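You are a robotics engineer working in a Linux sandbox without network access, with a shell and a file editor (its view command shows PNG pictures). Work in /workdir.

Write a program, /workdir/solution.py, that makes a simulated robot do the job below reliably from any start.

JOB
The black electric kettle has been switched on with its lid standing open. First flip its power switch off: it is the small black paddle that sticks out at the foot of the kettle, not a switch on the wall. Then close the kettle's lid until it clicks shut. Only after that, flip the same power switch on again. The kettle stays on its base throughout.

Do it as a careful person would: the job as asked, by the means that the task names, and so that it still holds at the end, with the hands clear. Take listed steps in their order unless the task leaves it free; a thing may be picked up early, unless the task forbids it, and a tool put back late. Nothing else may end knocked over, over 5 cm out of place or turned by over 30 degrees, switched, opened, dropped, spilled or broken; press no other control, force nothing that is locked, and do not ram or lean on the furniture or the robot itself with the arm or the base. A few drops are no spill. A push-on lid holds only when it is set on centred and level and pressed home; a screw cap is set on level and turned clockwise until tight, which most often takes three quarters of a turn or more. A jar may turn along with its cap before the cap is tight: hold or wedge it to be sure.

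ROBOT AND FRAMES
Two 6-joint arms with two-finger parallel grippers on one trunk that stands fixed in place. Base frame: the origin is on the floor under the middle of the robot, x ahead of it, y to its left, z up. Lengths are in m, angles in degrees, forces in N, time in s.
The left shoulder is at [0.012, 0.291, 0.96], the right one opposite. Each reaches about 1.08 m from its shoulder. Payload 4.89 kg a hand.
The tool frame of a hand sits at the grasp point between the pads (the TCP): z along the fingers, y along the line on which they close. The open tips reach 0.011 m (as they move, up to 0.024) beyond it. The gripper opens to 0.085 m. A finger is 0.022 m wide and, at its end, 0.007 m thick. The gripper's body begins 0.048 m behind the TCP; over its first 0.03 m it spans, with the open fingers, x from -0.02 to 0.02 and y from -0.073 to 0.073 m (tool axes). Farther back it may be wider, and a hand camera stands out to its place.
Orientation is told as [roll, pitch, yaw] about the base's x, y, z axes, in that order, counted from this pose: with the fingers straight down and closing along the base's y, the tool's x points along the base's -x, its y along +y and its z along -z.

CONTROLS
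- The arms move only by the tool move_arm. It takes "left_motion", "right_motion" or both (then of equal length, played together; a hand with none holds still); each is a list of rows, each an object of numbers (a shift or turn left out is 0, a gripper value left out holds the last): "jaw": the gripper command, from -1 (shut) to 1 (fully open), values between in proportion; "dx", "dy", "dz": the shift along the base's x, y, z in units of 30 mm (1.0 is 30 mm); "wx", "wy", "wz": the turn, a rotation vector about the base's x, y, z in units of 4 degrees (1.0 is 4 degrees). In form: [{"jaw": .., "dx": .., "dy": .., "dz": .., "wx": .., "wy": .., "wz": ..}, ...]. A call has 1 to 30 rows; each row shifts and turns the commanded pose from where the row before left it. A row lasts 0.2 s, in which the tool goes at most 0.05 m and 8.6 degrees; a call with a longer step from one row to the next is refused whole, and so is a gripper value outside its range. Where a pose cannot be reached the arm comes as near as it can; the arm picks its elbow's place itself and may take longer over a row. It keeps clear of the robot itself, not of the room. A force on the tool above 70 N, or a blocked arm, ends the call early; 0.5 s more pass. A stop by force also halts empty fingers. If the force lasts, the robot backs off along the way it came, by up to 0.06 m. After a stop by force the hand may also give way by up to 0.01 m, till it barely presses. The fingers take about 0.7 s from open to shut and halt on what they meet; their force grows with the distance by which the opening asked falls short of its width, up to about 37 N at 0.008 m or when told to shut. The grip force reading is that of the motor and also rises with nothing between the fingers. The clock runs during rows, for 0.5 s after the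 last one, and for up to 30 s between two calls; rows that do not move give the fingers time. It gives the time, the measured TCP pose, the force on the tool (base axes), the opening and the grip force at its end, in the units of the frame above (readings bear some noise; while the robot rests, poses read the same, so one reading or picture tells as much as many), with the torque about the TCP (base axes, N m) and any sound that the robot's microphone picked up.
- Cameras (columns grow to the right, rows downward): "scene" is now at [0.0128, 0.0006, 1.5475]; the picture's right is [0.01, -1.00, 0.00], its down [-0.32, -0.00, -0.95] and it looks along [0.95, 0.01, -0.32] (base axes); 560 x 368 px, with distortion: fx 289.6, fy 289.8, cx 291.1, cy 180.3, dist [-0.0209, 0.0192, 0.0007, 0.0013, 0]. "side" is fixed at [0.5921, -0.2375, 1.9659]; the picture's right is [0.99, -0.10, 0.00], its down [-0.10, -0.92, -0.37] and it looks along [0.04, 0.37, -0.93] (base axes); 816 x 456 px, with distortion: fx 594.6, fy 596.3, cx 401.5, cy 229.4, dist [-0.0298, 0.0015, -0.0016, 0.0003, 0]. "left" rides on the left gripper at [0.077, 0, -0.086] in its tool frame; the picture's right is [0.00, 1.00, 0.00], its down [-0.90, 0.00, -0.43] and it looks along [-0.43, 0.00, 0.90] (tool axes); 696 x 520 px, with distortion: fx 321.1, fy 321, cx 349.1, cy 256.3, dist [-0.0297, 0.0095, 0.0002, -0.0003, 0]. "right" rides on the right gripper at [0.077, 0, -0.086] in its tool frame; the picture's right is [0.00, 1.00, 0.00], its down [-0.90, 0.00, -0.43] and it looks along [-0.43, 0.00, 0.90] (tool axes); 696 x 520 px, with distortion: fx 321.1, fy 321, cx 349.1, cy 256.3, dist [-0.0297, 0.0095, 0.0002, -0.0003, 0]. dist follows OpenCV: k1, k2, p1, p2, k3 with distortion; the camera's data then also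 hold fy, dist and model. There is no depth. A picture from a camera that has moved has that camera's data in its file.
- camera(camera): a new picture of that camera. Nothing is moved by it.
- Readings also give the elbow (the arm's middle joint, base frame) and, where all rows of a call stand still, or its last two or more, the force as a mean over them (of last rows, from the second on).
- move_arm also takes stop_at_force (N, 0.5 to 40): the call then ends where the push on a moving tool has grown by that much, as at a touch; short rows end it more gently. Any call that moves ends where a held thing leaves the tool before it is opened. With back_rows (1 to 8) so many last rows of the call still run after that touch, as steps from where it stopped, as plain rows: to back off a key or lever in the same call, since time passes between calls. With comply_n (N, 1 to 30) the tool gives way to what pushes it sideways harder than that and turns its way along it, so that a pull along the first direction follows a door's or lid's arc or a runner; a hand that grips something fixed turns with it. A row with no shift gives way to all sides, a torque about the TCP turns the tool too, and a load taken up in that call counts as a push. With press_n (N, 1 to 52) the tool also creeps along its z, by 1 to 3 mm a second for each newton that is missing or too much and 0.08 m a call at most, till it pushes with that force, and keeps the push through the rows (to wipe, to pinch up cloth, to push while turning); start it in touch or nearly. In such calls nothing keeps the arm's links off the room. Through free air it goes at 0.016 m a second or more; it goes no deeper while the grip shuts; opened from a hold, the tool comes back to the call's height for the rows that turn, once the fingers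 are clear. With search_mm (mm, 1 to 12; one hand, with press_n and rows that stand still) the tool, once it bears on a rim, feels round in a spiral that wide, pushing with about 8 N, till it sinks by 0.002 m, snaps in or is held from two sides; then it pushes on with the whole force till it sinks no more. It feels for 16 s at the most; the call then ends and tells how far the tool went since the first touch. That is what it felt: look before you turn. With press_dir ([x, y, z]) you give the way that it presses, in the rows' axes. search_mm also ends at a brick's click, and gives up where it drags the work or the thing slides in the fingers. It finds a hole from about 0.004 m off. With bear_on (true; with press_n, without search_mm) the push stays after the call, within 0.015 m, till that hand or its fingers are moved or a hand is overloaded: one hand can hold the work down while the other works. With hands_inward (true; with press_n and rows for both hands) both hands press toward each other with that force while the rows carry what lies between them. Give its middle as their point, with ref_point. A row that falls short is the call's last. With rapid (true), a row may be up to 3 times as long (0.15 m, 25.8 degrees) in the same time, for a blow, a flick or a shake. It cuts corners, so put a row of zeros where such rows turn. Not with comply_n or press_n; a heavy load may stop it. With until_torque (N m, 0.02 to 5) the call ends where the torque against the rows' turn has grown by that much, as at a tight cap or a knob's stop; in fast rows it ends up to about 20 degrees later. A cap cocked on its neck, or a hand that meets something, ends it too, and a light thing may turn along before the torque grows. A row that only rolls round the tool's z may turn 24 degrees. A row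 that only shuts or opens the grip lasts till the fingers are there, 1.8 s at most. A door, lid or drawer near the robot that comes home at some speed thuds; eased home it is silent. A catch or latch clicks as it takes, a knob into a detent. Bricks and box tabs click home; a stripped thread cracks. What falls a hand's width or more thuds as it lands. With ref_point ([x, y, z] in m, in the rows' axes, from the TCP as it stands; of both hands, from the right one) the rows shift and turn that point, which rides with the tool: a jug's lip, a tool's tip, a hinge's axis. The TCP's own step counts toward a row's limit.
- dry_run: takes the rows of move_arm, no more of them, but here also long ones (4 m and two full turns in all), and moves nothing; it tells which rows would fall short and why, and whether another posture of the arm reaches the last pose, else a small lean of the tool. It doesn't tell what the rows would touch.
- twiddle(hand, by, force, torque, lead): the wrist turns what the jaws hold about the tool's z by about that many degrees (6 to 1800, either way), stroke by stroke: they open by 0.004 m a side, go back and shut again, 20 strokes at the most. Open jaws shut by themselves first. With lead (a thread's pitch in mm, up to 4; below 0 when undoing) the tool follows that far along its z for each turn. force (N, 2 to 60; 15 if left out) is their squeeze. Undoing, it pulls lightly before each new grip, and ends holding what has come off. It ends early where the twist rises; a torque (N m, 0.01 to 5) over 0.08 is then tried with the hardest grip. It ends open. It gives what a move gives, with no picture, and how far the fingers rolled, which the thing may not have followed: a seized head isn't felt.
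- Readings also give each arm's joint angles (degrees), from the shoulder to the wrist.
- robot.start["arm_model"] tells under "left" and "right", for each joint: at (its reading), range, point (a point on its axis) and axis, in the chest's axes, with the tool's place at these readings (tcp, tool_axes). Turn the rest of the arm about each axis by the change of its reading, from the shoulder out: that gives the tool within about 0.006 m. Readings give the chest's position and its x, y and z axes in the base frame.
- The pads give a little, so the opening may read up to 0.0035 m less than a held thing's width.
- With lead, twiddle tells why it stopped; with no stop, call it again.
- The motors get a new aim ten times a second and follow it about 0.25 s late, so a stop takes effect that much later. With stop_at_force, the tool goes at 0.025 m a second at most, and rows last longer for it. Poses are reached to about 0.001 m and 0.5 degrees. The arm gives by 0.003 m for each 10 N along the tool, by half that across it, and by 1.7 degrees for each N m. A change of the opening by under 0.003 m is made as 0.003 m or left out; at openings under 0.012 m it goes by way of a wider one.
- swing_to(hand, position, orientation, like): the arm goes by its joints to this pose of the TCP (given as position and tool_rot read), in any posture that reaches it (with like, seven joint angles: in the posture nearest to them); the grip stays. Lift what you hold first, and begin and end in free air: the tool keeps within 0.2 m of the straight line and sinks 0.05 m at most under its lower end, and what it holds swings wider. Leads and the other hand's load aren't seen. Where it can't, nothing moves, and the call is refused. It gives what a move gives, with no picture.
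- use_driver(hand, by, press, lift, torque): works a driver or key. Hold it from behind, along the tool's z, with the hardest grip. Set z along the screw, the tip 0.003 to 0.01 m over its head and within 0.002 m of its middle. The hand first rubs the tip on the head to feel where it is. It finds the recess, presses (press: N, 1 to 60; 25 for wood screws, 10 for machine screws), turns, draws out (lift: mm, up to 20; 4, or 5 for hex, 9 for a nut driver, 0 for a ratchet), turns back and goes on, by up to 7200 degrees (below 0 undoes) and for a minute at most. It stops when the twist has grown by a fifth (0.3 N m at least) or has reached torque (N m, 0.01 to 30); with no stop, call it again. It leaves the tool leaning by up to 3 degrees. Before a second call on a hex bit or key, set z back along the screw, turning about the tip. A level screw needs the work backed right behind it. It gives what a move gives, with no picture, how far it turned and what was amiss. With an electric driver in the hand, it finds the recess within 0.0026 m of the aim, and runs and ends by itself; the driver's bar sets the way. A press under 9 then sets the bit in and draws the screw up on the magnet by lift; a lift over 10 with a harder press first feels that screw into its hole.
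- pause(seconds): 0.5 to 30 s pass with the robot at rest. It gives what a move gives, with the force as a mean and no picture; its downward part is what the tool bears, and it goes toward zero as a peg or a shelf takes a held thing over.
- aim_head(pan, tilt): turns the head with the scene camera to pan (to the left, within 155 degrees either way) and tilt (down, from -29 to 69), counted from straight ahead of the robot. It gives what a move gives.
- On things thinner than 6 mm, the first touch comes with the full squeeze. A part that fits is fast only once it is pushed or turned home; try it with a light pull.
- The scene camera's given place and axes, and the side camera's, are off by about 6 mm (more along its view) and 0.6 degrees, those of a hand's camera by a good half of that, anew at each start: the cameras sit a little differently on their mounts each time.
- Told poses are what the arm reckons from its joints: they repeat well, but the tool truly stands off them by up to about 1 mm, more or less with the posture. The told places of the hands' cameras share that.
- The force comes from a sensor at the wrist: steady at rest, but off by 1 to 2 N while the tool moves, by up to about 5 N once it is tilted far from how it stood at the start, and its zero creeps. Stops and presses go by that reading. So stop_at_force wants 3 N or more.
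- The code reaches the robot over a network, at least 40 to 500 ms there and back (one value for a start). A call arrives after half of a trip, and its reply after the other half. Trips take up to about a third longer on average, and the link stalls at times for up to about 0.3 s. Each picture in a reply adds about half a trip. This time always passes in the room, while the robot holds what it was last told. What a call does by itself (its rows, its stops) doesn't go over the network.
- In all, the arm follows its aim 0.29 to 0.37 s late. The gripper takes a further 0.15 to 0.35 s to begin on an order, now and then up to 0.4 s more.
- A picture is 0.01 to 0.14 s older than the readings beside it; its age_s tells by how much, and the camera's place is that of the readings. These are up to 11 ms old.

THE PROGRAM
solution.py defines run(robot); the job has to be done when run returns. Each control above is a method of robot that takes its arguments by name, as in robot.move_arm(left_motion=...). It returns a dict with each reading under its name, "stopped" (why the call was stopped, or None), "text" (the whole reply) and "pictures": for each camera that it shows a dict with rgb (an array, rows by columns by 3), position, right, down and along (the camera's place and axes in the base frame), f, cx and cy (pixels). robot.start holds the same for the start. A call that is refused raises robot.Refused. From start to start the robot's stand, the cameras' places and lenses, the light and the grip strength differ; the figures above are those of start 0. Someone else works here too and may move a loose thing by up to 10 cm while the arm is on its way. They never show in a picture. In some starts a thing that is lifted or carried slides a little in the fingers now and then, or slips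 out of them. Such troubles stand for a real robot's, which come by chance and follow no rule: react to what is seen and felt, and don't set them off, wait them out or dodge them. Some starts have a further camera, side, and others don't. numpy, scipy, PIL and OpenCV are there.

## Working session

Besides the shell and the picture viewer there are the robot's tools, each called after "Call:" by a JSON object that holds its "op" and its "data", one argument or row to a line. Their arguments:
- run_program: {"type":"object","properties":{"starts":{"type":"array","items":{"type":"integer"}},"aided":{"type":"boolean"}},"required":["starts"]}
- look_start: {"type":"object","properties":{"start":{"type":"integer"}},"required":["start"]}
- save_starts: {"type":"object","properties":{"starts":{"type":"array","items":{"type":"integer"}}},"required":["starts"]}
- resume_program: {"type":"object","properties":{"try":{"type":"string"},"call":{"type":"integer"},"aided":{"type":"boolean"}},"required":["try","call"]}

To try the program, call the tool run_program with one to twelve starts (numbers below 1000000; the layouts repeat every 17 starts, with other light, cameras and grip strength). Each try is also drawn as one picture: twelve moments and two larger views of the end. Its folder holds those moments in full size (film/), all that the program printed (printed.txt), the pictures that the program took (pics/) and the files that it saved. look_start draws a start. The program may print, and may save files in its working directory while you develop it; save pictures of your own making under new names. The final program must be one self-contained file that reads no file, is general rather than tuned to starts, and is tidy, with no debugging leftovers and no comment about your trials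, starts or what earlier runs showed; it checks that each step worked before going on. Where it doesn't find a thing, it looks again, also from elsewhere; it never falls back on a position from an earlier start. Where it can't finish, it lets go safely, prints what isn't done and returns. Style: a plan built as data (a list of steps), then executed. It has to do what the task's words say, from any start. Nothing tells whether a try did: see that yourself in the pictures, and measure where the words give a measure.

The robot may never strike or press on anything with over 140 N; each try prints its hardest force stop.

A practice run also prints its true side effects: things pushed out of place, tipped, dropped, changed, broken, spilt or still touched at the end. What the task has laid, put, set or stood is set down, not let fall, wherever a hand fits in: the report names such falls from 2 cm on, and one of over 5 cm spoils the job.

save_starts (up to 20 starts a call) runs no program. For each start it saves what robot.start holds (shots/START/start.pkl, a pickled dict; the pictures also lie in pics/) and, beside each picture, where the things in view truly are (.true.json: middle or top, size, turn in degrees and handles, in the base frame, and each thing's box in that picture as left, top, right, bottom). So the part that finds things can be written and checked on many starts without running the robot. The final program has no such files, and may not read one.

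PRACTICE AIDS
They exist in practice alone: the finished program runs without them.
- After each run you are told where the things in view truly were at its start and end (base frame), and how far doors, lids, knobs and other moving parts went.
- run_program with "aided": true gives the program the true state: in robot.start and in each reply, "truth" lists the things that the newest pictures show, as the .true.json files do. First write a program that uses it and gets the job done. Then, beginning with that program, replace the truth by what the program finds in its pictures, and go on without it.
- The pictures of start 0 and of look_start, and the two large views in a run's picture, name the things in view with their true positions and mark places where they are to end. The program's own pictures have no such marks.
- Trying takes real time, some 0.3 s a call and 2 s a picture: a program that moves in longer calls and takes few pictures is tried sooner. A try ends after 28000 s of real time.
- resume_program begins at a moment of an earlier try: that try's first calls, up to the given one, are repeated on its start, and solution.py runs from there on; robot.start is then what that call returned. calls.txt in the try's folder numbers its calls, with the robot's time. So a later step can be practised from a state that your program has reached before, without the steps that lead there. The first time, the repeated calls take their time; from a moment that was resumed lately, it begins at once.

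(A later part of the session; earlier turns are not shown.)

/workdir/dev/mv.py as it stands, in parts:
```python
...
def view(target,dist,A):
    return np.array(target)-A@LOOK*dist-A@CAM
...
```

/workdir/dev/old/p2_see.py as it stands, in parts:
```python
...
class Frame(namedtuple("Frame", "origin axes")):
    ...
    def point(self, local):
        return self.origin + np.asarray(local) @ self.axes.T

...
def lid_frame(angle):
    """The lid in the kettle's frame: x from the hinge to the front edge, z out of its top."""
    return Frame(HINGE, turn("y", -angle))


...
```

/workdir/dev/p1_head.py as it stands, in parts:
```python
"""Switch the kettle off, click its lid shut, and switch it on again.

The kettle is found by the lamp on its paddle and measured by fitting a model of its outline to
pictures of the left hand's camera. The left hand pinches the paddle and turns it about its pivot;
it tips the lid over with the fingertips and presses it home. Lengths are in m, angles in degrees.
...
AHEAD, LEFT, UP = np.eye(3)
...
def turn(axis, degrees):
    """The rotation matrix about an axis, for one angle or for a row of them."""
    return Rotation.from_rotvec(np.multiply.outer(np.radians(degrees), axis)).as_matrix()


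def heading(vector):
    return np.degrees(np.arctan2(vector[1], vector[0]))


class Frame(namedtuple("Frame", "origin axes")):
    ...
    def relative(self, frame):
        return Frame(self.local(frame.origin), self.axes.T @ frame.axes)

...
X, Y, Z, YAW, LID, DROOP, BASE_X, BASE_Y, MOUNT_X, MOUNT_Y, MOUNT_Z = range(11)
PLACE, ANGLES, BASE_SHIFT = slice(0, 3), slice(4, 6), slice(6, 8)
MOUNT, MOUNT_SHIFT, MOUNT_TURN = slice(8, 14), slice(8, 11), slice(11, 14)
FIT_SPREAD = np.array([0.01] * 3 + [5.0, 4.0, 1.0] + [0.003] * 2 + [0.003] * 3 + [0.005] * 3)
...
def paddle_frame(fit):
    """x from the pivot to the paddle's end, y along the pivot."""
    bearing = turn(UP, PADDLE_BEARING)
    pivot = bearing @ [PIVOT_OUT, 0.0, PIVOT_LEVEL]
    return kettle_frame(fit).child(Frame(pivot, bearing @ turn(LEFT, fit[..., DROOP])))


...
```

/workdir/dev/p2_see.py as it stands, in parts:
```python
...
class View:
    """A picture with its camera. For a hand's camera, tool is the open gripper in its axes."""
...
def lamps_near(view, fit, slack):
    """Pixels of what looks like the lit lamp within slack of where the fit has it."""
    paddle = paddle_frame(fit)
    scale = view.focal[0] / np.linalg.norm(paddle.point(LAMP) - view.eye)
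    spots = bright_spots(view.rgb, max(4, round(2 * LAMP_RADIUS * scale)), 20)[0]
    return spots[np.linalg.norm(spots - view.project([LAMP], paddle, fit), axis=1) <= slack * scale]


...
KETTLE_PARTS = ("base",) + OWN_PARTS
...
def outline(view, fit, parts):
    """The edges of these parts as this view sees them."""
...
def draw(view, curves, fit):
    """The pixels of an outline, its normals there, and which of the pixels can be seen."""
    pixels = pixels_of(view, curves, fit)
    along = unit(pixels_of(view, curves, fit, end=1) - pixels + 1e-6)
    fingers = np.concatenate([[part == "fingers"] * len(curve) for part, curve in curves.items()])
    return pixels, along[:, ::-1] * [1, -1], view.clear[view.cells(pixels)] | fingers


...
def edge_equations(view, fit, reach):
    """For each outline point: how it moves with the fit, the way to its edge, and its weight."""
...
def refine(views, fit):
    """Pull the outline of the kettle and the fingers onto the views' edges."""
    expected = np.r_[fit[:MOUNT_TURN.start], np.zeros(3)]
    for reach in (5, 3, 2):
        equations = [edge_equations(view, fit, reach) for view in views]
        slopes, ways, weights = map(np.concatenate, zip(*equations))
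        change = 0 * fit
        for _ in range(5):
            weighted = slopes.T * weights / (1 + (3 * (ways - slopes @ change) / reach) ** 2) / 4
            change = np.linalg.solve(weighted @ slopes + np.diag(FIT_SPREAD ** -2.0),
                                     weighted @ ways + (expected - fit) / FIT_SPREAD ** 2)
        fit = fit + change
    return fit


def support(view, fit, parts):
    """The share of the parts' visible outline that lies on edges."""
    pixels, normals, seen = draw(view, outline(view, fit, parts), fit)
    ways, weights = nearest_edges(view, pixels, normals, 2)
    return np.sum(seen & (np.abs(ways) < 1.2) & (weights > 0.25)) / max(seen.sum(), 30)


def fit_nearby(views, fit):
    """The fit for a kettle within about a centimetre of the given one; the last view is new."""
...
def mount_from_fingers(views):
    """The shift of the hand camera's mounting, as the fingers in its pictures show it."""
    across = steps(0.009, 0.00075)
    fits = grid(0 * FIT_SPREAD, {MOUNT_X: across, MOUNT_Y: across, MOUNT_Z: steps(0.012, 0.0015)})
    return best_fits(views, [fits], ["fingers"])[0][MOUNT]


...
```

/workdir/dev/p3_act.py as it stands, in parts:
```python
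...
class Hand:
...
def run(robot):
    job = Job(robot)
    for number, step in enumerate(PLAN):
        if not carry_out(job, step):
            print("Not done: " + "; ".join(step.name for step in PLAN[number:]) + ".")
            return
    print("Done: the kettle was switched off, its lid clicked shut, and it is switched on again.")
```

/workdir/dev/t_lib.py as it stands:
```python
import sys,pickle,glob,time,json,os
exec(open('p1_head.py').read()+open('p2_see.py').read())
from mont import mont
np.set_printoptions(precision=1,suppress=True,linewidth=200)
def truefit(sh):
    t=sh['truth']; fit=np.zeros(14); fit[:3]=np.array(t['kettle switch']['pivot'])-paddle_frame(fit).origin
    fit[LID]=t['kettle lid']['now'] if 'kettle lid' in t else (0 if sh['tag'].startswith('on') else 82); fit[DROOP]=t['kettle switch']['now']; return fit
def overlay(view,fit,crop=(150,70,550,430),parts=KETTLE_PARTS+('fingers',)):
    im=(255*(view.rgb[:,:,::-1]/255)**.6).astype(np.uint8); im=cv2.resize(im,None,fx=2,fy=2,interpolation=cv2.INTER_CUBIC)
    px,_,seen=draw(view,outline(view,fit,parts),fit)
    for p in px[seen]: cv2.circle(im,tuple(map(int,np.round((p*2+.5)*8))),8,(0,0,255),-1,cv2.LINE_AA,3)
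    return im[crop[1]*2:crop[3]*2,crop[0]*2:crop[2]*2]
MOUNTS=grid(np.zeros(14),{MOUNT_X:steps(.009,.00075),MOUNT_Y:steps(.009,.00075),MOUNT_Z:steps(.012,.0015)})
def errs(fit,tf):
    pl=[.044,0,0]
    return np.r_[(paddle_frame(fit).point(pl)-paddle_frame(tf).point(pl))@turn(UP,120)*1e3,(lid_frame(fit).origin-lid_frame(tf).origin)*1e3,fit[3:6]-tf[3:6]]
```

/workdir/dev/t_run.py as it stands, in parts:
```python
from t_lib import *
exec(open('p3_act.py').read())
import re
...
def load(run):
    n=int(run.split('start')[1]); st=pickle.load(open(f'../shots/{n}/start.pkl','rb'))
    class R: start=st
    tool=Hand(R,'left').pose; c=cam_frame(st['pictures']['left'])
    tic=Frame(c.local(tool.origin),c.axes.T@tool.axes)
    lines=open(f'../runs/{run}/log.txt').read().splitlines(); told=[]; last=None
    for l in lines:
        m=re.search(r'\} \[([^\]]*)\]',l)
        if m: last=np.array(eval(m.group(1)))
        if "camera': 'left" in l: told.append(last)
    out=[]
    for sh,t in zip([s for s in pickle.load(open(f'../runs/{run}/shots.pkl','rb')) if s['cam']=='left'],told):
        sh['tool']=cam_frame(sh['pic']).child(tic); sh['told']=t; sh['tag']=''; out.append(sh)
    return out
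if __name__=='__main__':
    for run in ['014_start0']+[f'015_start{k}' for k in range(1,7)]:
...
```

Call:
{"op": "run_program", "data": {
  "starts": [7,8,9,10,11,12],
  "aided": true
}}

```text
start 7: the program ran to its end; ended at 66 s after 30 calls; force stops 0; side effects: none; picture: runs/018_start7/film.png
truly, at the start (base frame, m): kettle switch middle [0.754, 0.024, 0.94], turned to 14.0 degrees (shut 0.0, open 14.0); kettle lid middle [0.753, -0.074, 1.183], turned to 81.9 degrees (shut 0.0, open 82.0); espresso machine power button middle [0.676, -0.311, 1.162], slid to -0.0 (shut 0.0, open 0.003); espresso machine single shot button middle [0.676, -0.353, 1.162], slid to -0.0 (shut 0.0, open 0.003); espresso machine double shot button middle [0.676, -0.395, 1.162], slid to -0.0 (shut 0.0, open 0.003); brew head clamp lever middle [0.755, -0.263, 1.182], turned to 0.0 degrees (shut 0.0, open 80.0)
truly, at the end (base frame, m): kettle switch middle [0.754, 0.023, 0.939], turned to 14.0 degrees (shut 0.0, open 14.0); kettle lid middle [0.804, -0.074, 1.125], turned to -0.0 degrees (shut 0.0, open 82.0); electric kettle middle [0.776, -0.073, 1.024], turned 180.0 degrees; brew head clamp lever middle [0.755, -0.263, 1.182], turned to 0.0 degrees (shut 0.0, open 80.0); espresso machine power button middle [0.676, -0.311, 1.162], slid to -0.0 (shut 0.0, open 0.003); kettle base middle [0.805, -0.078, 0.921], turned 90.0 degrees; espresso machine single shot button middle [0.676, -0.353, 1.162], slid to -0.0 (shut 0.0, open 0.003); coffee filter holder middle [0.797, -0.339, 1.234], turned 80.0 degrees; brew head seal middle [0.74, -0.353, 1.103], slid to 0.0 (shut 0.0, open 0.012); espresso machine double shot button middle [0.676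, -0.395, 1.162], slid to -0.0 (shut 0.0, open 0.003); steel frothing jug middle [0.736, -0.333, 0.993], turned -90.0 degrees; kettle plug middle [1.02, 0.072, 1.166], turned -90.0 degrees; kettle cord middle [0.97, 0.051, 0.974]; espresso machine middle [0.825, -0.353, 1.062], turned -90.0 degrees; kettle socket switch middle [1.029, 0.072, 1.204], turned to 14.0 degrees (shut 0.0, open 14.0); air fryer left temperature dial middle [0.678, -0.547, 1.15], turned to 160.0 degrees (shut 0.0, open 240.0)
truly, parts that move: kettle switch turns from 0 (shut) to 14 (open) degrees: 14 at the start, 0 to 14 on the way, 14 at the end; kettle lid turns from 0 (shut) to 82 (open) degrees: 81.9 at the start, -0 to 81.9 on the way, -0 at the end; espresso machine power button slides from 0 (shut) to 3 (open) mm: -0 at the start, -0 to -0 on the way, -0 at the end; espresso machine single shot button slides from 0 (shut) to 3 (open) mm: -0 at the start, -0 to -0 on the way, -0 at the end; espresso machine double shot button slides from 0 (shut) to 3 (open) mm: -0 at the start, -0 to -0 on the way, -0 at the end; brew head clamp lever turns from 0 (shut) to 80 (open) degrees: 0 at the start, 0 to 0 on the way, 0 at the end; glass cupboard lower left flap turns from 0 (shut) to 88 (open) degrees: 0 at the start, 0 to 0 on the way, 0 at the end; kettle socket switch turns from 0 (shut) to 14 (open) degrees: 14 at the start, 14 to 14 on the way, 14 at the end
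Done: the kettle was switched off, its lid clicked shut, and it is switched on again.

start 8: the program ran to its end; ended at 67 s after 31 calls; force stops 0; side effects: none; picture: runs/018_start8/film.png
truly, at the start (base frame, m): kettle switch middle [0.804, 0.024, 0.94], turned to 14.0 degrees (shut 0.0, open 14.0); kettle lid middle [0.803, -0.074, 1.183], turned to 81.9 degrees (shut 0.0, open 82.0); espresso machine power button middle [0.726, -0.311, 1.162], slid to -0.0 (shut 0.0, open 0.003); espresso machine single shot button middle [0.726, -0.353, 1.162], slid to -0.0 (shut 0.0, open 0.003)
truly, at the end (base frame, m): kettle switch middle [0.806, 0.023, 0.939], turned to 14.0 degrees (shut 0.0, open 14.0); kettle lid middle [0.854, -0.075, 1.125], turned to -0.0 degrees (shut 0.0, open 82.0); electric kettle middle [0.827, -0.073, 1.024], turned 179.0 degrees; brew head clamp lever middle [0.805, -0.263, 1.182], turned to 0.0 degrees (shut 0.0, open 80.0); espresso machine power button middle [0.726, -0.311, 1.162], slid to -0.0 (shut 0.0, open 0.003); kettle base middle [0.855, -0.078, 0.921], turned 90.0 degrees; espresso machine single shot button middle [0.726, -0.353, 1.162], slid to -0.0 (shut 0.0, open 0.003); coffee filter holder middle [0.847, -0.339, 1.234], turned 80.0 degrees; brew head seal middle [0.79, -0.353, 1.103], slid to 0.0 (shut 0.0, open 0.012); espresso machine double shot button middle [0.726, -0.395, 1.162], slid to -0.0 (shut 0.0, open 0.003); steel frothing jug middle [0.786, -0.333, 0.993], turned -90.0 degrees; kettle cord middle [1.02, 0.051, 0.974]; espresso machine middle [0.875, -0.353, 1.062], turned -90.0 degrees; espresso machine plug middle [1.07, 0.146, 1.166], turned -90.0 degrees; espresso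 machine socket switch middle [1.079, 0.146, 1.204], turned to 14.0 degrees (shut 0.0, open 14.0)
truly, parts that move: kettle switch turns from 0 (shut) to 14 (open) degrees: 14 at the start, 0 to 14 on the way, 14 at the end; kettle lid turns from 0 (shut) to 82 (open) degrees: 81.9 at the start, -0 to 81.9 on the way, -0 at the end; espresso machine power button slides from 0 (shut) to 3 (open) mm: -0 at the start, -0 to -0 on the way, -0 at the end; espresso machine single shot button slides from 0 (shut) to 3 (open) mm: -0 at the start, -0 to -0 on the way, -0 at the end; brew head clamp lever turns from 0 (shut) to 80 (open) degrees: 0 at the start, 0 to 0 on the way, 0 at the end; glass cupboard lower left flap turns from 0 (shut) to 88 (open) degrees: 0 at the start, 0 to 0 on the way, 0 at the end; kettle socket switch turns from 0 (shut) to 14 (open) degrees: 14 at the start, 14 to 14 on the way, 14 at the end; pan top drawer slides from 0 (shut) to 445 (open) mm: 0 at the start, 0 to 0 on the way, 0 at the end
Done: the kettle was switched off, its lid clicked shut, and it is switched on again.

start 9: the program ran to its end; ended at 71 s after 35 calls; force stops 0; side effects: none; picture: runs/018_start9/film.png
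truly, at the start (base frame, m): kettle switch middle [0.854, 0.024, 0.94], turned to 14.0 degrees (shut 0.0, open 14.0); kettle lid middle [0.853, -0.074, 1.183], turned to 81.9 degrees (shut 0.0, open 82.0)
truly, at the end (base frame, m): kettle switch middle [0.856, 0.023, 0.939], turned to 14.0 degrees (shut 0.0, open 14.0); kettle lid middle [0.904, -0.075, 1.125], turned to -0.0 degrees (shut 0.0, open 82.0); electric kettle middle [0.877, -0.073, 1.024], turned 179.0 degrees; brew head clamp lever middle [0.855, -0.263, 1.182], turned to 0.0 degrees (shut 0.0, open 80.0); espresso machine power button middle [0.776, -0.311, 1.162], slid to -0.0 (shut 0.0, open 0.003); kettle base middle [0.905, -0.078, 0.921], turned 90.0 degrees; espresso machine single shot button middle [0.776, -0.353, 1.162], slid to -0.0 (shut 0.0, open 0.003); coffee filter holder middle [0.897, -0.339, 1.234], turned 80.0 degrees; brew head seal middle [0.84, -0.353, 1.103], slid to 0.0 (shut 0.0, open 0.012); espresso machine double shot button middle [0.776, -0.395, 1.162], slid to -0.0 (shut 0.0, open 0.003); kettle plug middle [1.12, 0.072, 1.166], turned -90.0 degrees; steel frothing jug middle [0.836, -0.333, 0.993], turned -90.0 degrees; kettle cord middle [1.07, 0.051, 0.974]; espresso machine middle [0.925, -0.353, 1.062], turned -90.0 degrees; espresso machine plug middle [1.12, 0.146, 1.166], turned -90.0 degrees
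truly, parts that move: kettle switch turns from 0 (shut) to 14 (open) degrees: 14 at the start, -0 to 14 on the way, 14 at the end; kettle lid turns from 0 (shut) to 82 (open) degrees: 81.9 at the start, -0 to 81.9 on the way, -0 at the end; brew head clamp lever turns from 0 (shut) to 80 (open) degrees: 0 at the start, 0 to 0 on the way, 0 at the end; espresso machine power button slides from 0 (shut) to 3 (open) mm: -0 at the start, -0 to -0 on the way, -0 at the end; glass cupboard lower left flap turns from 0 (shut) to 88 (open) degrees: 0 at the start, 0 to 0 on the way, 0 at the end; kettle socket switch turns from 0 (shut) to 14 (open) degrees: 14 at the start, 14 to 14 on the way, 14 at the end; pan top drawer slides from 0 (shut) to 445 (open) mm: 0 at the start, 0 to 0 on the way, 0 at the end; brew head seal slides from 0 (shut) to 12 (open) mm: 0 at the start, 0 to 0 on the way, 0 at the end
Trying to switch the kettle on again: the picture doesn't show the kettle where it was.
Done: the kettle was switched off, its lid clicked shut, and it is switched on again.

start 10: the program ran to its end; ended at 68 s after 32 calls; force stops 0; side effects: none; picture: runs/018_start10/film.png
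truly, at the start (base frame, m): kettle switch middle [0.754, 0.024, 0.94], turned to 14.0 degrees (shut 0.0, open 14.0); kettle lid middle [0.753, -0.074, 1.183], turned to 81.9 degrees (shut 0.0, open 82.0); espresso machine power button middle [0.676, -0.311, 1.162], slid to -0.0 (shut 0.0, open 0.003); espresso machine single shot button middle [0.676, -0.353, 1.162], slid to -0.0 (shut 0.0, open 0.003); glass cupboard lower left flap middle [0.728, 0.19, 1.599], turned to 0.0 degrees (shut 0.0, open 88.0); espresso machine double shot button middle [0.676, -0.395, 1.162], slid to -0.0 (shut 0.0, open 0.003)
truly, at the end (base frame, m): kettle switch middle [0.754, 0.023, 0.939], turned to 14.0 degrees (shut 0.0, open 14.0); kettle lid middle [0.804, -0.074, 1.125], turned to -0.0 degrees (shut 0.0, open 82.0); electric kettle middle [0.776, -0.073, 1.024], turned 180.0 degrees; brew head clamp lever middle [0.755, -0.263, 1.182], turned to 0.0 degrees (shut 0.0, open 80.0); espresso machine power button middle [0.676, -0.311, 1.162], slid to -0.0 (shut 0.0, open 0.003); kettle base middle [0.805, -0.078, 0.921], turned 90.0 degrees; espresso machine single shot button middle [0.676, -0.353, 1.162], slid to -0.0 (shut 0.0, open 0.003); coffee filter holder middle [0.797, -0.339, 1.234], turned 80.0 degrees; brew head seal middle [0.74, -0.353, 1.103], slid to 0.0 (shut 0.0, open 0.012); espresso machine double shot button middle [0.676, -0.395, 1.162], slid to -0.0 (shut 0.0, open 0.003); steel frothing jug middle [0.736, -0.333, 0.993], turned -90.0 degrees; kettle plug middle [1.02, 0.072, 1.166], turned -90.0 degrees; kettle cord middle [0.97, 0.051, 0.974]; espresso machine middle [0.825, -0.353, 1.062], turned -90.0 degrees; kettle socket switch middle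 [1.029, 0.072, 1.204], turned to 14.0 degrees (shut 0.0, open 14.0); air fryer left temperature dial middle [0.678, -0.547, 1.15], turned to 160.0 degrees (shut 0.0, open 240.0)
truly, parts that move: kettle switch turns from 0 (shut) to 14 (open) degrees: 14 at the start, -0 to 14 on the way, 14 at the end; kettle lid turns from 0 (shut) to 82 (open) degrees: 81.9 at the start, -0 to 81.9 on the way, -0 at the end; espresso machine power button slides from 0 (shut) to 3 (open) mm: -0 at the start, -0 to -0 on the way, -0 at the end; espresso machine single shot button slides from 0 (shut) to 3 (open) mm: -0 at the start, -0 to -0 on the way, -0 at the end; glass cupboard lower left flap turns from 0 (shut) to 88 (open) degrees: 0 at the start, 0 to 0 on the way, 0 at the end; espresso machine double shot button slides from 0 (shut) to 3 (open) mm: -0 at the start, -0 to -0 on the way, -0 at the end; brew head clamp lever turns from 0 (shut) to 80 (open) degrees: 0 at the start, 0 to 0 on the way, 0 at the end; kettle socket switch turns from 0 (shut) to 14 (open) degrees: 14 at the start, 14 to 14 on the way, 14 at the end
Done: the kettle was switched off, its lid clicked shut, and it is switched on again.

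start 11: the program ran to its end; ended at 58 s after 30 calls; force stops 0; side effects: none; picture: runs/018_start11/film.png
truly, at the start (base frame, m): kettle switch middle [0.804, 0.024, 0.94], turned to 14.0 degrees (shut 0.0, open 14.0); kettle lid middle [0.803, -0.074, 1.183], turned to 81.9 degrees (shut 0.0, open 82.0); espresso machine power button middle [0.726, -0.311, 1.162], slid to -0.0 (shut 0.0, open 0.003); espresso machine single shot button middle [0.726, -0.353, 1.162], slid to -0.0 (shut 0.0, open 0.003)
truly, at the end (base frame, m): kettle switch middle [0.806, 0.024, 0.939], turned to 14.0 degrees (shut 0.0, open 14.0); kettle lid middle [0.854, -0.074, 1.125], turned to -0.0 degrees (shut 0.0, open 82.0); electric kettle middle [0.827, -0.073, 1.024], turned 179.0 degrees; brew head clamp lever middle [0.805, -0.263, 1.182], turned to 0.0 degrees (shut 0.0, open 80.0); espresso machine power button middle [0.726, -0.311, 1.162], slid to -0.0 (shut 0.0, open 0.003); kettle base middle [0.855, -0.078, 0.921], turned 90.0 degrees; espresso machine single shot button middle [0.726, -0.353, 1.162], slid to -0.0 (shut 0.0, open 0.003); coffee filter holder middle [0.847, -0.339, 1.234], turned 80.0 degrees; brew head seal middle [0.79, -0.353, 1.103], slid to 0.0 (shut 0.0, open 0.012); espresso machine double shot button middle [0.726, -0.395, 1.162], slid to -0.0 (shut 0.0, open 0.003); steel frothing jug middle [0.786, -0.333, 0.993], turned -90.0 degrees; kettle cord middle [1.02, 0.051, 0.974]; espresso machine middle [0.875, -0.353, 1.062], turned -90.0 degrees; espresso machine plug middle [1.07, 0.146, 1.166], turned -90.0 degrees; espresso machine socket switch middle [1.079, 0.146, 1.204], turned to 14.0 degrees (shut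 0.0, open 14.0)
truly, parts that move: kettle switch turns from 0 (shut) to 14 (open) degrees: 14 at the start, 0 to 14 on the way, 14 at the end; kettle lid turns from 0 (shut) to 82 (open) degrees: 81.9 at the start, -0 to 81.9 on the way, -0 at the end; espresso machine power button slides from 0 (shut) to 3 (open) mm: -0 at the start, -0 to -0 on the way, -0 at the end; espresso machine single shot button slides from 0 (shut) to 3 (open) mm: -0 at the start, -0 to -0 on the way, -0 at the end; brew head clamp lever turns from 0 (shut) to 80 (open) degrees: 0 at the start, 0 to 0 on the way, 0 at the end; glass cupboard lower left flap turns from 0 (shut) to 88 (open) degrees: 0 at the start, 0 to 0 on the way, 0 at the end; kettle socket switch turns from 0 (shut) to 14 (open) degrees: 14 at the start, 14 to 14 on the way, 14 at the end; espresso machine socket switch turns from 0 (shut) to 14 (open) degrees: 14 at the start, 14 to 14 on the way, 14 at the end
Done: the kettle was switched off, its lid clicked shut, and it is switched on again.

start 12: the program ran to its end; ended at 59 s after 29 calls; force stops 0; side effects: none; picture: runs/018_start12/film.png
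truly, at the start (base frame, m): kettle switch middle [0.854, 0.024, 0.94], turned to 14.0 degrees (shut 0.0, open 14.0); kettle lid middle [0.853, -0.074, 1.183], turned to 81.9 degrees (shut 0.0, open 82.0)
truly, at the end (base frame, m): kettle switch middle [0.855, 0.024, 0.939], turned to 14.0 degrees (shut 0.0, open 14.0); kettle lid middle [0.904, -0.074, 1.125], turned to -0.0 degrees (shut 0.0, open 82.0); electric kettle middle [0.876, -0.073, 1.024], turned 179.0 degrees; brew head clamp lever middle [0.855, -0.263, 1.182], turned to 0.0 degrees (shut 0.0, open 80.0); espresso machine power button middle [0.776, -0.311, 1.162], slid to -0.0 (shut 0.0, open 0.003); kettle base middle [0.905, -0.078, 0.921], turned 90.0 degrees; espresso machine single shot button middle [0.776, -0.353, 1.162], slid to -0.0 (shut 0.0, open 0.003); coffee filter holder middle [0.897, -0.339, 1.234], turned 80.0 degrees; brew head seal middle [0.84, -0.353, 1.103], slid to 0.0 (shut 0.0, open 0.012); espresso machine double shot button middle [0.776, -0.395, 1.162], slid to -0.0 (shut 0.0, open 0.003); steel frothing jug middle [0.836, -0.333, 0.993], turned -90.0 degrees; kettle cord middle [1.07, 0.051, 0.974]; espresso machine middle [0.925, -0.353, 1.062], turned -90.0 degrees; espresso machine plug middle [1.12, 0.146, 1.166], turned -90.0 degrees; espresso machine socket switch middle [1.129, 0.146, 1.204], turned to 14.0 degrees (shut 0.0, open 14.0)
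truly, parts that move: kettle switch turns from 0 (shut) to 14 (open) degrees: 14 at the start, -0 to 14 on the way, 14 at the end; kettle lid turns from 0 (shut) to 82 (open) degrees: 81.9 at the start, -0 to 81.9 on the way, -0 at the end; brew head clamp lever turns from 0 (shut) to 80 (open) degrees: 0 at the start, 0 to 0 on the way, 0 at the end; espresso machine power button slides from 0 (shut) to 3 (open) mm: -0 at the start, -0 to -0 on the way, -0 at the end; glass cupboard lower left flap turns from 0 (shut) to 88 (open) degrees: 0 at the start, 0 to 0 on the way, 0 at the end; kettle socket switch turns from 0 (shut) to 14 (open) degrees: 14 at the start, 14 to 14 on the way, 14 at the end; pan top drawer slides from 0 (shut) to 445 (open) mm: 0 at the start, 0 to 0 on the way, 0 at the end; brew head seal slides from 0 (shut) to 12 (open) mm: 0 at the start, 0 to 0 on the way, 0 at the end
Done: the kettle was switched off, its lid clicked shut, and it is switched on again.
```

```bash
cd /workdir; for s in 7 8 9 10 11 12; do echo "== $s"; grep -E "FIT|click" runs/018_start$s/log.txt | sed -e 's/ move_arm rows 3//' -e "s/{'stop_at_force': 15}//" -e 's/true //g' -e 's/   FIT//' | cut -c1-170; done
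```

```text
== 7
 sup 0.78 pad 0.91 lid 0.80 yaw 1.9 lid 82.6 droop 13.8 pivot err [-1.9 -1.4 -0.1] sw 14.0 hinge err [ 5.1 -2.3 -0.1] lid 81.9
 sup 0.72 pad 0.70 lid 0.00 yaw 0.0 lid 82.6 droop 13.3 pivot err [-2.8 -1.3  0.9] sw 14.0 hinge err [ 3.3 -2.4  0.9] lid 81.9
14.5  [0.7514, 0.03, 0.9594] F [0.6, -0.1, -0.7] w 0.0255 None ['heard: click']
 sup 0.81 pad 0.89 lid 0.86 yaw -0.3 lid 82.7 droop -0.1 pivot err [ 0.6 -0.6  0.9] sw 0.0 hinge err [ 0.6 -0.6  0.9] lid 81.8
 sup 0.85 pad 0.86 lid 0.94 yaw -0.3 lid 81.9 droop 0.2 pivot err [ 1.1 -0.5  1. ] sw 0.0 hinge err [ 0.3 -0.2  1. ] lid 81.8
44.9 {} [0.8016, -0.0726, 1.1562] F [4.7, 1.9, 10.1] w 0.0493 None ['heard: click']
 sup 0.84 pad 0.91 lid 0.68 yaw -0.3 lid 1.9 droop 0.1 pivot err [ 0.9 -1.2 -0.7] sw 0.0 hinge err [ 1.  -0.1 -0.7] lid -0.0
 sup 0.76 pad 0.80 lid 0.00 yaw -0.6 lid 1.9 droop -0.4 pivot err [ 0.4 -0.4  1. ] sw 0.0 hinge err [ 0.3 -0.7  1. ] lid -0.0
61.1  [0.7498, 0.0332, 0.9484] F [1.9, 1.6, 1.2] w 0.026 None ['heard: click']
 sup 0.86 pad 0.93 lid 0.72 yaw -0.7 lid 2.2 droop 14.0 pivot err [-0.8 -1.5 -0.3] sw 14.0 hinge err [ 0.7 -1.2 -0.3] lid -0.0
== 8
 sup 0.84 pad 0.95 lid 0.84 yaw -0.8 lid 82.4 droop 14.1 pivot err [-4.3 -1.6  0.9] sw 14.0 hinge err [ 3.5 -3.1  0.9] lid 81.9
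 sup 0.90 pad 0.93 lid 0.00 yaw -0.9 lid 82.4 droop 14.0 pivot err [-1.9 -0.4 -0.3] sw 14.0 hinge err [ 1.  -1.6 -0.3] lid 81.9
13.8  [0.8017, 0.0312, 0.9576] F [-1.1, -1.8, 0.4] w 0.0256 None ['heard: click']
 sup 0.85 pad 0.86 lid 0.89 yaw -1.2 lid 82.3 droop 0.0 pivot err [-1.9 -0.9  0.8] sw 0.0 hinge err [ 1.2 -1.2  0.8] lid 81.8
 sup 0.87 pad 0.82 lid 0.97 yaw -1.0 lid 82.3 droop -0.1 pivot err [-1.4 -0.7  0.6] sw 0.0 hinge err [ 0.9 -0.9  0.6] lid 81.8
45.6 {} [0.8536, -0.0747, 1.1555] F [2.0, 1.7, 15.2] w 0.0496 None ['heard: click']
 sup 0.86 pad 0.86 lid 0.74 yaw -1.1 lid 2.6 droop 0.0 pivot err [-1.7 -3.2 -0.9] sw 0.0 hinge err [ 2.1 -0.9 -0.9] lid -0.0
 sup 0.82 pad 0.80 lid 0.00 yaw -1.3 lid 2.6 droop -0.3 pivot err [-0.2 -0.9 -0.4] sw 0.0 hinge err [-0.9 -0.6 -0.4] lid -0.0
62.6  [0.8013, 0.0334, 0.9466] F [-3.6, 4.2, 0.6] w 0.026 None ['heard: click']
 sup 0.88 pad 0.93 lid 0.76 yaw -1.7 lid 2.6 droop 14.0 pivot err [-2.4 -2.1 -0.8] sw 14.0 hinge err [ 1.9 -1.7 -0.8] lid -0.0
== 9
 sup 0.84 pad 0.86 lid 0.85 yaw -1.4 lid 83.3 droop 14.0 pivot err [-2.5  0.8 -0.4] sw 14.0 hinge err [-0.3 -2.4 -0.4] lid 81.9
 sup 0.76 pad 0.70 lid 0.00 yaw -1.1 lid 83.3 droop 13.5 pivot err [-2.   0.5 -0.2] sw 14.0 hinge err [ 0.1 -2.  -0.2] lid 81.9
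13.6  [0.8511, 0.0313, 0.958] F [0.2, 3.8, 0.0] w 0.0256 None ['heard: click']
 sup 0.82 pad 0.95 lid 0.82 yaw -1.1 lid 82.9 droop -0.0 pivot err [-1.1  0.2 -0. ] sw 0.0 hinge err [-0. -2. -0.] lid 81.8
 sup 0.90 pad 0.89 lid 0.94 yaw -1.1 lid 81.6 droop 0.2 pivot err [-0.5  0.2  0.1] sw 0.0 hinge err [-0.5 -1.5  0.1] lid 81.8
41.3 {} [0.9023, -0.0747, 1.1557] F [3.1, -0.1, 10.4] w 0.0496 None ['heard: click']
 sup 0.78 pad 0.84 lid 0.57 yaw -1.4 lid 1.7 droop 0.0 pivot err [-0.3 -1.5 -1.8] sw 0.0 hinge err [-0.3 -0.3 -1.8] lid -0.0
 sup 0.69 pad 0.48 lid 0.00 yaw -1.6 lid 1.7 droop -0.1 pivot err [-0.2 -1.  -1.6] sw 0.0 hinge err [-1.1 -0.4 -1.6] lid -0.0
 sup 0.78 pad 0.86 lid 0.54 yaw -1.7 lid 1.4 droop -0.3 pivot err [-1.2 -0.6 -2.3] sw 0.0 hinge err [-1.1 -1.4 -2.3] lid -0.0
 sup 0.85 pad 0.84 lid 0.00 yaw -1.6 lid 1.4 droop -0.2 pivot err [-0.6  0.1 -0.2] sw 0.0 hinge err [-1.9 -1.3 -0.2] lid -0.0
66.8  [0.8507, 0.0325, 0.947] F [2.6, 2.3, 1.2] w 0.0256 None ['heard: click']
 sup 0.75 pad 0.80 lid 0.43 yaw -1.8 lid 0.8 droop 13.9 pivot err [ 0.  -0.4 -0.6] sw 14.0 hinge err [-0.9 -1.5 -1.6] lid -0.0
== 10
 sup 0.81 pad 0.98 lid 0.87 yaw 1.0 lid 81.4 droop 14.0 pivot err [ 0.2  1.7 -3.9] sw 14.0 hinge err [ 0.4 -1.7 -3.9] lid 81.9
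 sup 0.80 pad 0.82 lid 0.00 yaw -0.5 lid 81.4 droop 14.1 pivot err [-0.8  0.6 -1.3] sw 14.0 hinge err [ 0.1 -1.3 -1.3] lid 81.9
13.4  [0.7495, 0.0316, 0.957] F [0.8, 0.8, 0.9] w 0.0257 None ['heard: click']
 sup 0.85 pad 0.93 lid 0.89 yaw -0.3 lid 81.6 droop 0.2 pivot err [ 1.2  1.4 -2.4] sw 0.0 hinge err [-2.4 -1.  -2.4] lid 81.8
 sup 0.87 pad 0.89 lid 0.94 yaw -0.2 lid 81.0 droop 0.2 pivot err [ 1.4  1.1 -2. ] sw 0.0 hinge err [-2.2 -0.7 -2. ] lid 81.8
46.0 {} [0.7995, -0.0729, 1.1539] F [4.2, 0.0, 19.5] w 0.0499 None ['heard: click']
 sup 0.83 pad 0.91 lid 0.60 yaw -0.3 lid 1.3 droop 0.2 pivot err [ 1.1  1.1 -3.7] sw 0.0 hinge err [-1.1 -1.  -3.7] lid -0.0
 sup 0.82 pad 0.82 lid 0.00 yaw -0.4 lid 1.3 droop -0.4 pivot err [ 0.5  0.9 -2.4] sw 0.0 hinge err [-0.8 -1.3 -2.4] lid -0.0
62.5  [0.7486, 0.0322, 0.945] F [4.3, -1.9, 3.6] w 0.0257 None ['heard: click']
 sup 0.78 pad 0.93 lid 0.54 yaw -0.4 lid 0.9 droop 14.1 pivot err [ 0.7  0.3 -4.5] sw 14.0 hinge err [-1.3 -0.8 -4.5] lid -0.0
== 11
 sup 0.82 pad 0.93 lid 0.92 yaw -1.1 lid 81.5 droop 14.2 pivot err [-3.5  1.4  0. ] sw 14.0 hinge err [ 0.1 -3.7  0. ] lid 81.9
 sup 0.79 pad 0.70 lid 0.00 yaw -1.0 lid 81.5 droop 13.5 pivot err [-3.1  0.9  0.3] sw 14.0 hinge err [ 0.4 -3.2  0.3] lid 81.9
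12.7  [0.8013, 0.0302, 0.959] F [-0.3, 4.9, 2.0] w 0.0261 None ['heard: click']
 sup 0.83 pad 0.84 lid 0.93 yaw -1.2 lid 82.1 droop 0.2 pivot err [-0.7 -0.2  0.2] sw 0.0 hinge err [-1.1 -1.4  0.2] lid 81.9
 sup 0.86 pad 0.86 lid 0.88 yaw -1.1 lid 81.4 droop 0.2 pivot err [-0.4 -0.1  0.2] sw 0.0 hinge err [-1.2 -1.2  0.2] lid 81.9
39.3 {} [0.8507, -0.0738, 1.155] F [1.4, 5.5, 10.0] w 0.0493 None ['heard: click']
 sup 0.81 pad 0.86 lid 0.61 yaw -1.2 lid 2.2 droop 0.1 pivot err [-1.1 -0.8 -1.5] sw 0.0 hinge err [-0.3 -1.5 -1.5] lid -0.0
 sup 0.66 pad 0.57 lid 0.00 yaw -1.4 lid 2.2 droop 0.2 pivot err [-1.5 -1.2 -0.8] sw 0.0 hinge err [-0.  -1.6 -0.8] lid -0.0
53.6  [0.8019, 0.0316, 0.9464] F [-1.0, 3.7, 3.3] w 0.0255 None ['heard: click']
 sup 0.76 pad 0.89 lid 0.72 yaw -0.9 lid 2.0 droop 13.9 pivot err [-4.1 -2.  -3.2] sw 14.0 hinge err [ 3.5 -3.6 -3.2] lid -0.0
== 12
 sup 0.87 pad 0.93 lid 0.86 yaw -0.8 lid 82.1 droop 14.2 pivot err [-3.9 -1.3  1.3] sw 14.0 hinge err [ 3.  -2.9  1.3] lid 81.9
 sup 0.85 pad 0.77 lid 0.00 yaw -0.8 lid 82.1 droop 14.0 pivot err [-1.2  0.6 -0.3] sw 14.0 hinge err [-0.1 -1.5 -0.3] lid 81.9
12.6  [0.8501, 0.0316, 0.958] F [-1.3, 0.8, -0.1] w 0.0255 None ['heard: click']
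 sup 0.81 pad 0.75 lid 0.85 yaw -0.8 lid 82.1 droop -0.0 pivot err [-1.1 -1.   0.9] sw 0.0 hinge err [ 1.2 -0.5  0.9] lid 81.9
 sup 0.88 pad 0.89 lid 0.99 yaw -0.7 lid 82.1 droop -0.1 pivot err [-0.6 -1.   0.6] sw 0.0 hinge err [ 1.1 -0.2  0.6] lid 81.9
39.3 {} [0.9025, -0.0734, 1.1548] F [1.1, -3.3, 8.1] w 0.0497 None ['heard: click']
 sup 0.83 pad 0.86 lid 0.67 yaw -0.7 lid 2.6 droop 0.1 pivot err [-1.6 -2.4 -0.7] sw 0.0 hinge err [ 2.9 -0.4 -0.7] lid -0.0
 sup 0.82 pad 0.86 lid 0.00 yaw -0.6 lid 2.6 droop -0.1 pivot err [ 0.4 -0.1 -0.6] sw 0.0 hinge err [ 0.   0.2 -0.6] lid -0.0
55.0  [0.8491, 0.0338, 0.9462] F [-1.9, 0.8, 0.9] w 0.0255 None ['heard: click']
 sup 0.79 pad 0.98 lid 0.58 yaw -0.5 lid 2.7 droop 13.9 pivot err [-2.9 -2.1 -0.8] sw 14.0 hinge err [ 2.4 -2.7 -0.8] lid -0.0
```

```bash
cd /workdir/dev; cat > t_replay.py <<'EOF'
import sys
from t_lib import *
import t_lib
exec(open('p1_head.py').read()+open('p2_see.py').read()+open('p3_act.py').read())
if len(sys.argv)>1 and sys.argv[1]: exec(open(sys.argv[1]).read())
from multiprocessing import Pool
def load(run):
    n=int(run.split('start')[1]); st=pickle.load(open(f'../shots/{n}/start.pkl','rb'))
    class R: start=st
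    tool=View(st['pictures']['left']).camera.relative(Hand(R,'left').pose)
    return [dict(s,tag='',tool=tool) for s in pickle.load(open(f'../runs/{run}/shots.pkl','rb')) if s['cam']=='left']
def ov(view,fit,crop=(100,40,600,440)):
    im=(255*(view.rgb[:,:,::-1]/255)**.6).astype(np.uint8); im=cv2.resize(im,None,fx=2,fy=2,interpolation=cv2.INTER_CUBIC)
    px,_,seen=draw(view,outline(view,fit,KETTLE_PARTS+('fingers',)),fit)
    for p in px[seen]: cv2.circle(im,tuple(map(int,np.round((p*2+.5)*8))),8,(0,0,255),-1,cv2.LINE_AA,3)
    return im[crop[1]*2:crop[3]*2,crop[0]*2:crop[2]*2]
def replay(run, seed=0, show=()):
    rng=np.random.default_rng(seed)
    shots=load(run); views=[]; fit=None; res=[]; state=None; ims=[]
    for k,sh in enumerate(shots):
        v=View(sh['pic'],sh['tool']); t=sh['truth']; near=v.tool.origin[2]<1.1
        now=(t['kettle switch']['now']>7,t['kettle lid']['now']>40)
        if now!=state: views=[]
        state=now
        if fit is None:
            fit=truefit(sh); fit[:3]+=rng.uniform(-.004,.004,3); fit[YAW]=rng.uniform(-2,1); fit[MOUNT]=mount_from_fingers([v])
        t0=time.process_time()
        vs=views+[v]; f=fit_nearby(vs,fit); v.angles=f[ANGLES]; views=vs[-2:]; fit=f
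        dt=time.process_time()-t0
        res.append(dict(run=run,k=k,near=near,az=heading(v.tool.axes[:,2]),dt=dt,sup=support(v,f,KETTLE_PARTS),pad=support(v,f,['paddle']),droop=f[DROOP]-t['kettle switch']['now'],lid=f[LID]-t['kettle lid']['now'],shut=not now[1],yaw=f[YAW],
             err=(paddle_frame(f).origin-t['kettle switch']['pivot'])@turn(UP,120)*1e3,lamp=(len(lamps_near(v,f,.008))>0)==now[0],mount=f[MOUNT]*1e3))
        if k in show: ims.append(ov(v,f))
    return (res,ims) if show else res
RUNS=[r.split('/')[2] for r in sorted(glob.glob('../runs/*/log.txt')) if os.path.exists('../shots/'+r.split('/')[2].split('start')[1])]
if __name__=='__main__':
    cv2.setNumThreads(1)
    with Pool(4) as p: R=sum(p.starmap(replay,[(r,s) for r in RUNS for s in range(2)]),[])
    np.set_printoptions(precision=2)
    for name,sel in (('near',[r for r in R if r['near']]),('far',[r for r in R if not r['near'] and r['az']>-40])):
        g=lambda k:np.array([r[k] for r in sel])
        print(name,len(sel),'sup',np.percentile(g('sup'),[0,5,50]),'pad',np.percentile(g('pad'),[0,5,50]),'err rms',np.sqrt((g('err')**2).mean(0)),'max',np.abs(g('err')).max(0),'droop',np.abs(g('droop')).max().round(1),'lamp ok',g('lamp').all(),'t',g('dt').mean().round(2),'lid shut',np.percentile(g('lid')[g('shut')],[0,50,100]))
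        print('   worst',[(r['run'],r['k'],round(r['sup'],2),round(r['pad'],2)) for r in sorted(sel,key=lambda r:r['sup']+r['pad'])[:5]])
EOF
nproc; OMP_NUM_THREADS=1 python t_replay.py
cat > v1.py <<'EOF'
def refine(views, fit):
    expected = np.r_[fit[:MOUNT_TURN.start], np.zeros(3)]
    for reach in REACHES:
        equations = [edge_equations(view, fit, reach) for view in views]
        slopes, ways, weights = map(np.concatenate, zip(*equations))
        change = 0 * fit
        for _ in range(5):
            weighted = slopes.T * weights / (1 + (3 * (ways - slopes @ change) / reach) ** 2) / 4
            change = np.linalg.solve(weighted @ slopes + np.diag(FIT_SPREAD ** -2.0),
                                     weighted @ ways + (expected - fit) / FIT_SPREAD ** 2)
        fit = fit + change
    return fit
REACHES=eval(os.environ['RE'])
EOF
for re in "(5,5,3,3,2,2)" "(8,8,5,5,3,3,2,2)" "(8,6,4,3,2)" "(12,8,6,5,4,3,2)"; do echo $re; RE=$re OMP_NUM_THREADS=1 python t_replay.py v1.py; done
```

```text
2
near 58 sup [0.66 0.68 0.8 ] pad [0.48 0.58 0.8 ] err rms [1.18 0.74 1.04] max [3.1  1.53 2.4 ] droop 0.6 lamp ok True t 0.09 lid shut [1.1  2.21 2.62]
   worst [('018_start9', 5, np.float64(0.68), np.float64(0.48)), ('018_start11', 5, np.float64(0.67), np.float64(0.52)), ('018_start9', 5, np.float64(0.7), np.float64(0.52)), ('018_start11', 5, np.float64(0.68), np.float64(0.59)), ('015_start5', 1, np.float64(0.79), np.float64(0.61))]
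far 108 sup [0.75 0.76 0.84] pad [0.75 0.8  0.89] err rms [1.73 1.3  1.49] max [4.85 3.32 4.33] droop 0.3 lamp ok True t 0.07 lid shut [0.68 2.19 2.69]
   worst [('018_start12', 2, np.float64(0.79), np.float64(0.75)), ('015_start1', 6, np.float64(0.76), np.float64(0.82)), ('018_start9', 6, np.float64(0.78), np.float64(0.8)), ('015_start1', 6, np.float64(0.76), np.float64(0.82)), ('018_start9', 6, np.float64(0.79), np.float64(0.8))]
(5,5,3,3,2,2)
near 58 sup [0.66 0.7  0.81] pad [0.55 0.64 0.81] err rms [1.2  0.71 1.04] max [2.95 1.49 2.83] droop 0.5 lamp ok True t 0.1 lid shut [1.35 2.22 2.85]
   worst [('018_start11', 5, np.float64(0.66), np.float64(0.59)), ('014_start0', 5, np.float64(0.73), np.float64(0.55)), ('015_start5', 1, np.float64(0.75), np.float64(0.64)), ('015_start5', 1, np.float64(0.77), np.float64(0.64)), ('015_start1', 8, np.float64(0.71), np.float64(0.7))]
far 108 sup [0.73 0.77 0.84] pad [0.73 0.8  0.89] err rms [1.73 1.36 1.47] max [4.67 4.35 4.28] droop 0.3 lamp ok True t 0.08 lid shut [0.37 2.19 2.85]
   worst [('018_start12', 2, np.float64(0.8), np.float64(0.77)), ('018_start9', 6, np.float64(0.78), np.float64(0.8)), ('015_start1', 6, np.float64(0.77), np.float64(0.82)), ('018_start9', 6, np.float64(0.8), np.float64(0.8)), ('018_start11', 6, np.float64(0.73), np.float64(0.86))]
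(8,8,5,5,3,3,2,2)
near 58 sup [0.7  0.72 0.81] pad [0.61 0.7  0.82] err rms [1.19 0.69 0.91] max [2.98 1.38 2.29] droop 0.5 lamp ok True t 0.13 lid shut [1.35 2.21 3.03]
   worst [('015_start5', 1, np.float64(0.77), np.float64(0.61)), ('015_start5', 1, np.float64(0.77), np.float64(0.64)), ('015_start1', 8, np.float64(0.72), np.float64(0.7)), ('015_start1', 8, np.float64(0.73), np.float64(0.7)), ('015_start5', 5, np.float64(0.76), np.float64(0.7))]
far 108 sup [0.74 0.78 0.84] pad [0.75 0.8  0.89] err rms [1.68 1.37 1.4 ] max [4.67 4.72 3.88] droop 0.4 lamp ok True t 0.09 lid shut [1.35 2.2  3.03]
   worst [('018_start12', 2, np.float64(0.81), np.float64(0.75)), ('015_start3', 5, np.float64(0.82), np.float64(0.75)), ('018_start9', 6, np.float64(0.78), np.float64(0.8)), ('018_start9', 6, np.float64(0.78), np.float64(0.8)), ('018_start12', 2, np.float64(0.81), np.float64(0.77))]
(8,6,4,3,2)
near 58 sup [0.66 0.7  0.81] pad [0.57 0.59 0.8 ] err rms [1.24 0.74 0.97] max [3.14 1.45 2.39] droop 0.6 lamp ok True t 0.1 lid shut [1.24 2.18 2.72]
   worst [('018_start11', 5, np.float64(0.69), np.float64(0.57)), ('018_start11', 5, np.float64(0.7), np.float64(0.59)), ('018_start12', 5, np.float64(0.71), np.float64(0.59)), ('018_start12', 5, np.float64(0.71), np.float64(0.59)), ('015_start1', 4, np.float64(0.66), np.float64(0.75))]
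far 108 sup [0.73 0.78 0.84] pad [0.75 0.78 0.89] err rms [1.71 1.33 1.45] max [4.62 4.06 4.01] droop 0.3 lamp ok True t 0.08 lid shut [1.24 2.17 2.72]
   worst [('018_start9', 6, np.float64(0.78), np.float64(0.77)), ('018_start12', 2, np.float64(0.81), np.float64(0.75)), ('018_start12', 2, np.float64(0.81), np.float64(0.75)), ('018_start9', 6, np.float64(0.79), np.float64(0.8)), ('015_start1', 6, np.float64(0.77), np.float64(0.82))]
(12,8,6,5,4,3,2)
near 58 sup [0.68 0.71 0.81] pad [0.59 0.66 0.8 ] err rms [1.26 0.71 0.92] max [3.14 1.45 2.26] droop 0.6 lamp ok True t 0.12 lid shut [1.23 2.2  2.87]
   worst [('018_start11', 5, np.float64(0.71), np.float64(0.59)), ('018_start11', 5, np.float64(0.72), np.float64(0.59)), ('015_start5', 1, np.float64(0.76), np.float64(0.64)), ('015_start1', 8, np.float64(0.71), np.float64(0.7)), ('018_start9', 1, np.float64(0.73), np.float64(0.68))]
far 108 sup [0.75 0.77 0.84] pad [0.73 0.8  0.89] err rms [1.72 1.36 1.44] max [4.62 4.33 3.89] droop 0.3 lamp ok True t 0.09 lid shut [1.23 2.17 2.87]
   worst [('018_start9', 6, np.float64(0.79), np.float64(0.8)), ('018_start9', 6, np.float64(0.79), np.float64(0.8)), ('015_start3', 5, np.float64(0.82), np.float64(0.77)), ('014_start0', 3, np.float64(0.87), np.float64(0.73)), ('018_start12', 2, np.float64(0.81), np.float64(0.8))]
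```

```bash
cd /workdir/dev; sed -i 's/for reach in (5, 3, 2):/for reach in (8, 8, 5, 5, 3, 3, 2, 2):/' p2_see.py; cat > t_neg.py <<'EOF'
from t_replay import *
def neg(run,seed):
    rng=np.random.default_rng(seed); out=[]; mount=None
    for k,sh in enumerate(load(run)):
        v=View(sh['pic'],sh['tool']); near=v.tool.origin[2]<1.1
        if mount is None: mount=mount_from_fingers([v])
        tf=truefit(sh); tf[MOUNT]=mount
        for _ in range(6):
            f=tf.copy(); a=rng.uniform(0,6.28); d=rng.choice([rng.uniform(.008,.03),rng.uniform(.02,.1)]); f[:2]+=d*np.array([np.cos(a),np.sin(a)]); f[YAW]=rng.choice([0,rng.uniform(-25,25)])
            f=fit_nearby([v],f)
            e=np.linalg.norm(paddle_frame(f).point([.044,0,0])-paddle_frame(tf).point([.044,0,0]))*1e3
            eh=np.linalg.norm(lid_frame(f).origin-lid_frame(tf).origin)*1e3
            out.append((near,e,eh,f[YAW],support(v,f,KETTLE_PARTS),support(v,f,['paddle'])))
    return out
if __name__=='__main__':
    cv2.setNumThreads(1)
    with Pool(2) as p: R=np.array(sum(p.starmap(neg,[(r,s) for r in RUNS for s in range(2)]),[]))
    np.set_printoptions(precision=2)
    for near in (1,0):
        S=R[R[:,0]==near]; bad=(S[:,1]>7)|(np.abs(S[:,3]+.7)>5)
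        print('near',near,len(S),'bad',bad.sum(),'sup of bad',np.percentile(S[bad,4],[50,95,99,100]),'pad',np.percentile(S[bad,5],[50,95,99,100]))
        for a,b in ((.62,.5),(.6,.45),(.65,.55)):
            P=S[bad&(S[:,4]>a)&(S[:,5]>b)]; print('  pass',a,b,len(P),P[np.argsort(-P[:,1])][:6,1:].tolist().__repr__()[:0]); print(P[np.argsort(-P[:,1])][:5,1:])
EOF
OMP_NUM_THREADS=1 python t_neg.py
```

```text
near 1 348 bad 326 sup of bad [0.47 0.7  0.75 0.8 ] pad [0.43 0.68 0.86 0.93]
  pass 0.62 0.5 42 
[[101.18  98.56  -0.79   0.63   0.6 ]
 [ 97.62  95.43  -1.38   0.64   0.62]
 [ 58.21  56.94   0.66   0.67   0.64]
 [ 51.37  46.82  -0.12   0.65   0.68]
 [ 49.36  49.71   1.14   0.65   0.68]]
  pass 0.6 0.45 56 
[[101.18  98.56  -0.79   0.63   0.6 ]
 [ 97.62  95.43  -1.38   0.64   0.62]
 [ 66.57  63.62  -1.16   0.6    0.52]
 [ 58.21  56.94   0.66   0.67   0.64]
 [ 51.37  46.82  -0.12   0.65   0.68]]
  pass 0.65 0.55 24 
[[ 58.21  56.94   0.66   0.67   0.64]
 [ 49.36  49.71   1.14   0.65   0.68]
 [ 40.51   7.59 -21.55   0.66   0.66]
 [ 35.17  35.56   2.32   0.69   0.68]
 [ 21.73  27.55  -7.43   0.69   0.68]]
near 0 828 bad 763 sup of bad [0.49 0.71 0.75 0.82] pad [0.45 0.7  0.8  0.91]
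  pass 0.62 0.5 92 
[[ 61.5   27.67 -21.27   0.63   0.66]
 [ 57.84  21.63 -22.22   0.65   0.57]
 [ 57.04  20.78 -22.16   0.68   0.68]
 [ 53.41  23.61 -23.55   0.68   0.57]
 [ 52.53  22.5  -25.56   0.66   0.59]]
  pass 0.6 0.45 145 
[[ 61.5   27.67 -21.27   0.63   0.66]
 [ 58.56  31.39  16.07   0.6    0.45]
 [ 57.84  21.63 -22.22   0.65   0.57]
 [ 57.04  20.78 -22.16   0.68   0.68]
 [ 53.41  23.61 -23.55   0.68   0.57]]
  pass 0.65 0.55 55 
[[ 57.84  21.63 -22.22   0.65   0.57]
 [ 57.04  20.78 -22.16   0.68   0.68]
 [ 53.41  23.61 -23.55   0.68   0.57]
 [ 52.53  22.5  -25.56   0.66   0.59]
 [ 50.7   21.28 -23.99   0.72   0.59]]
```

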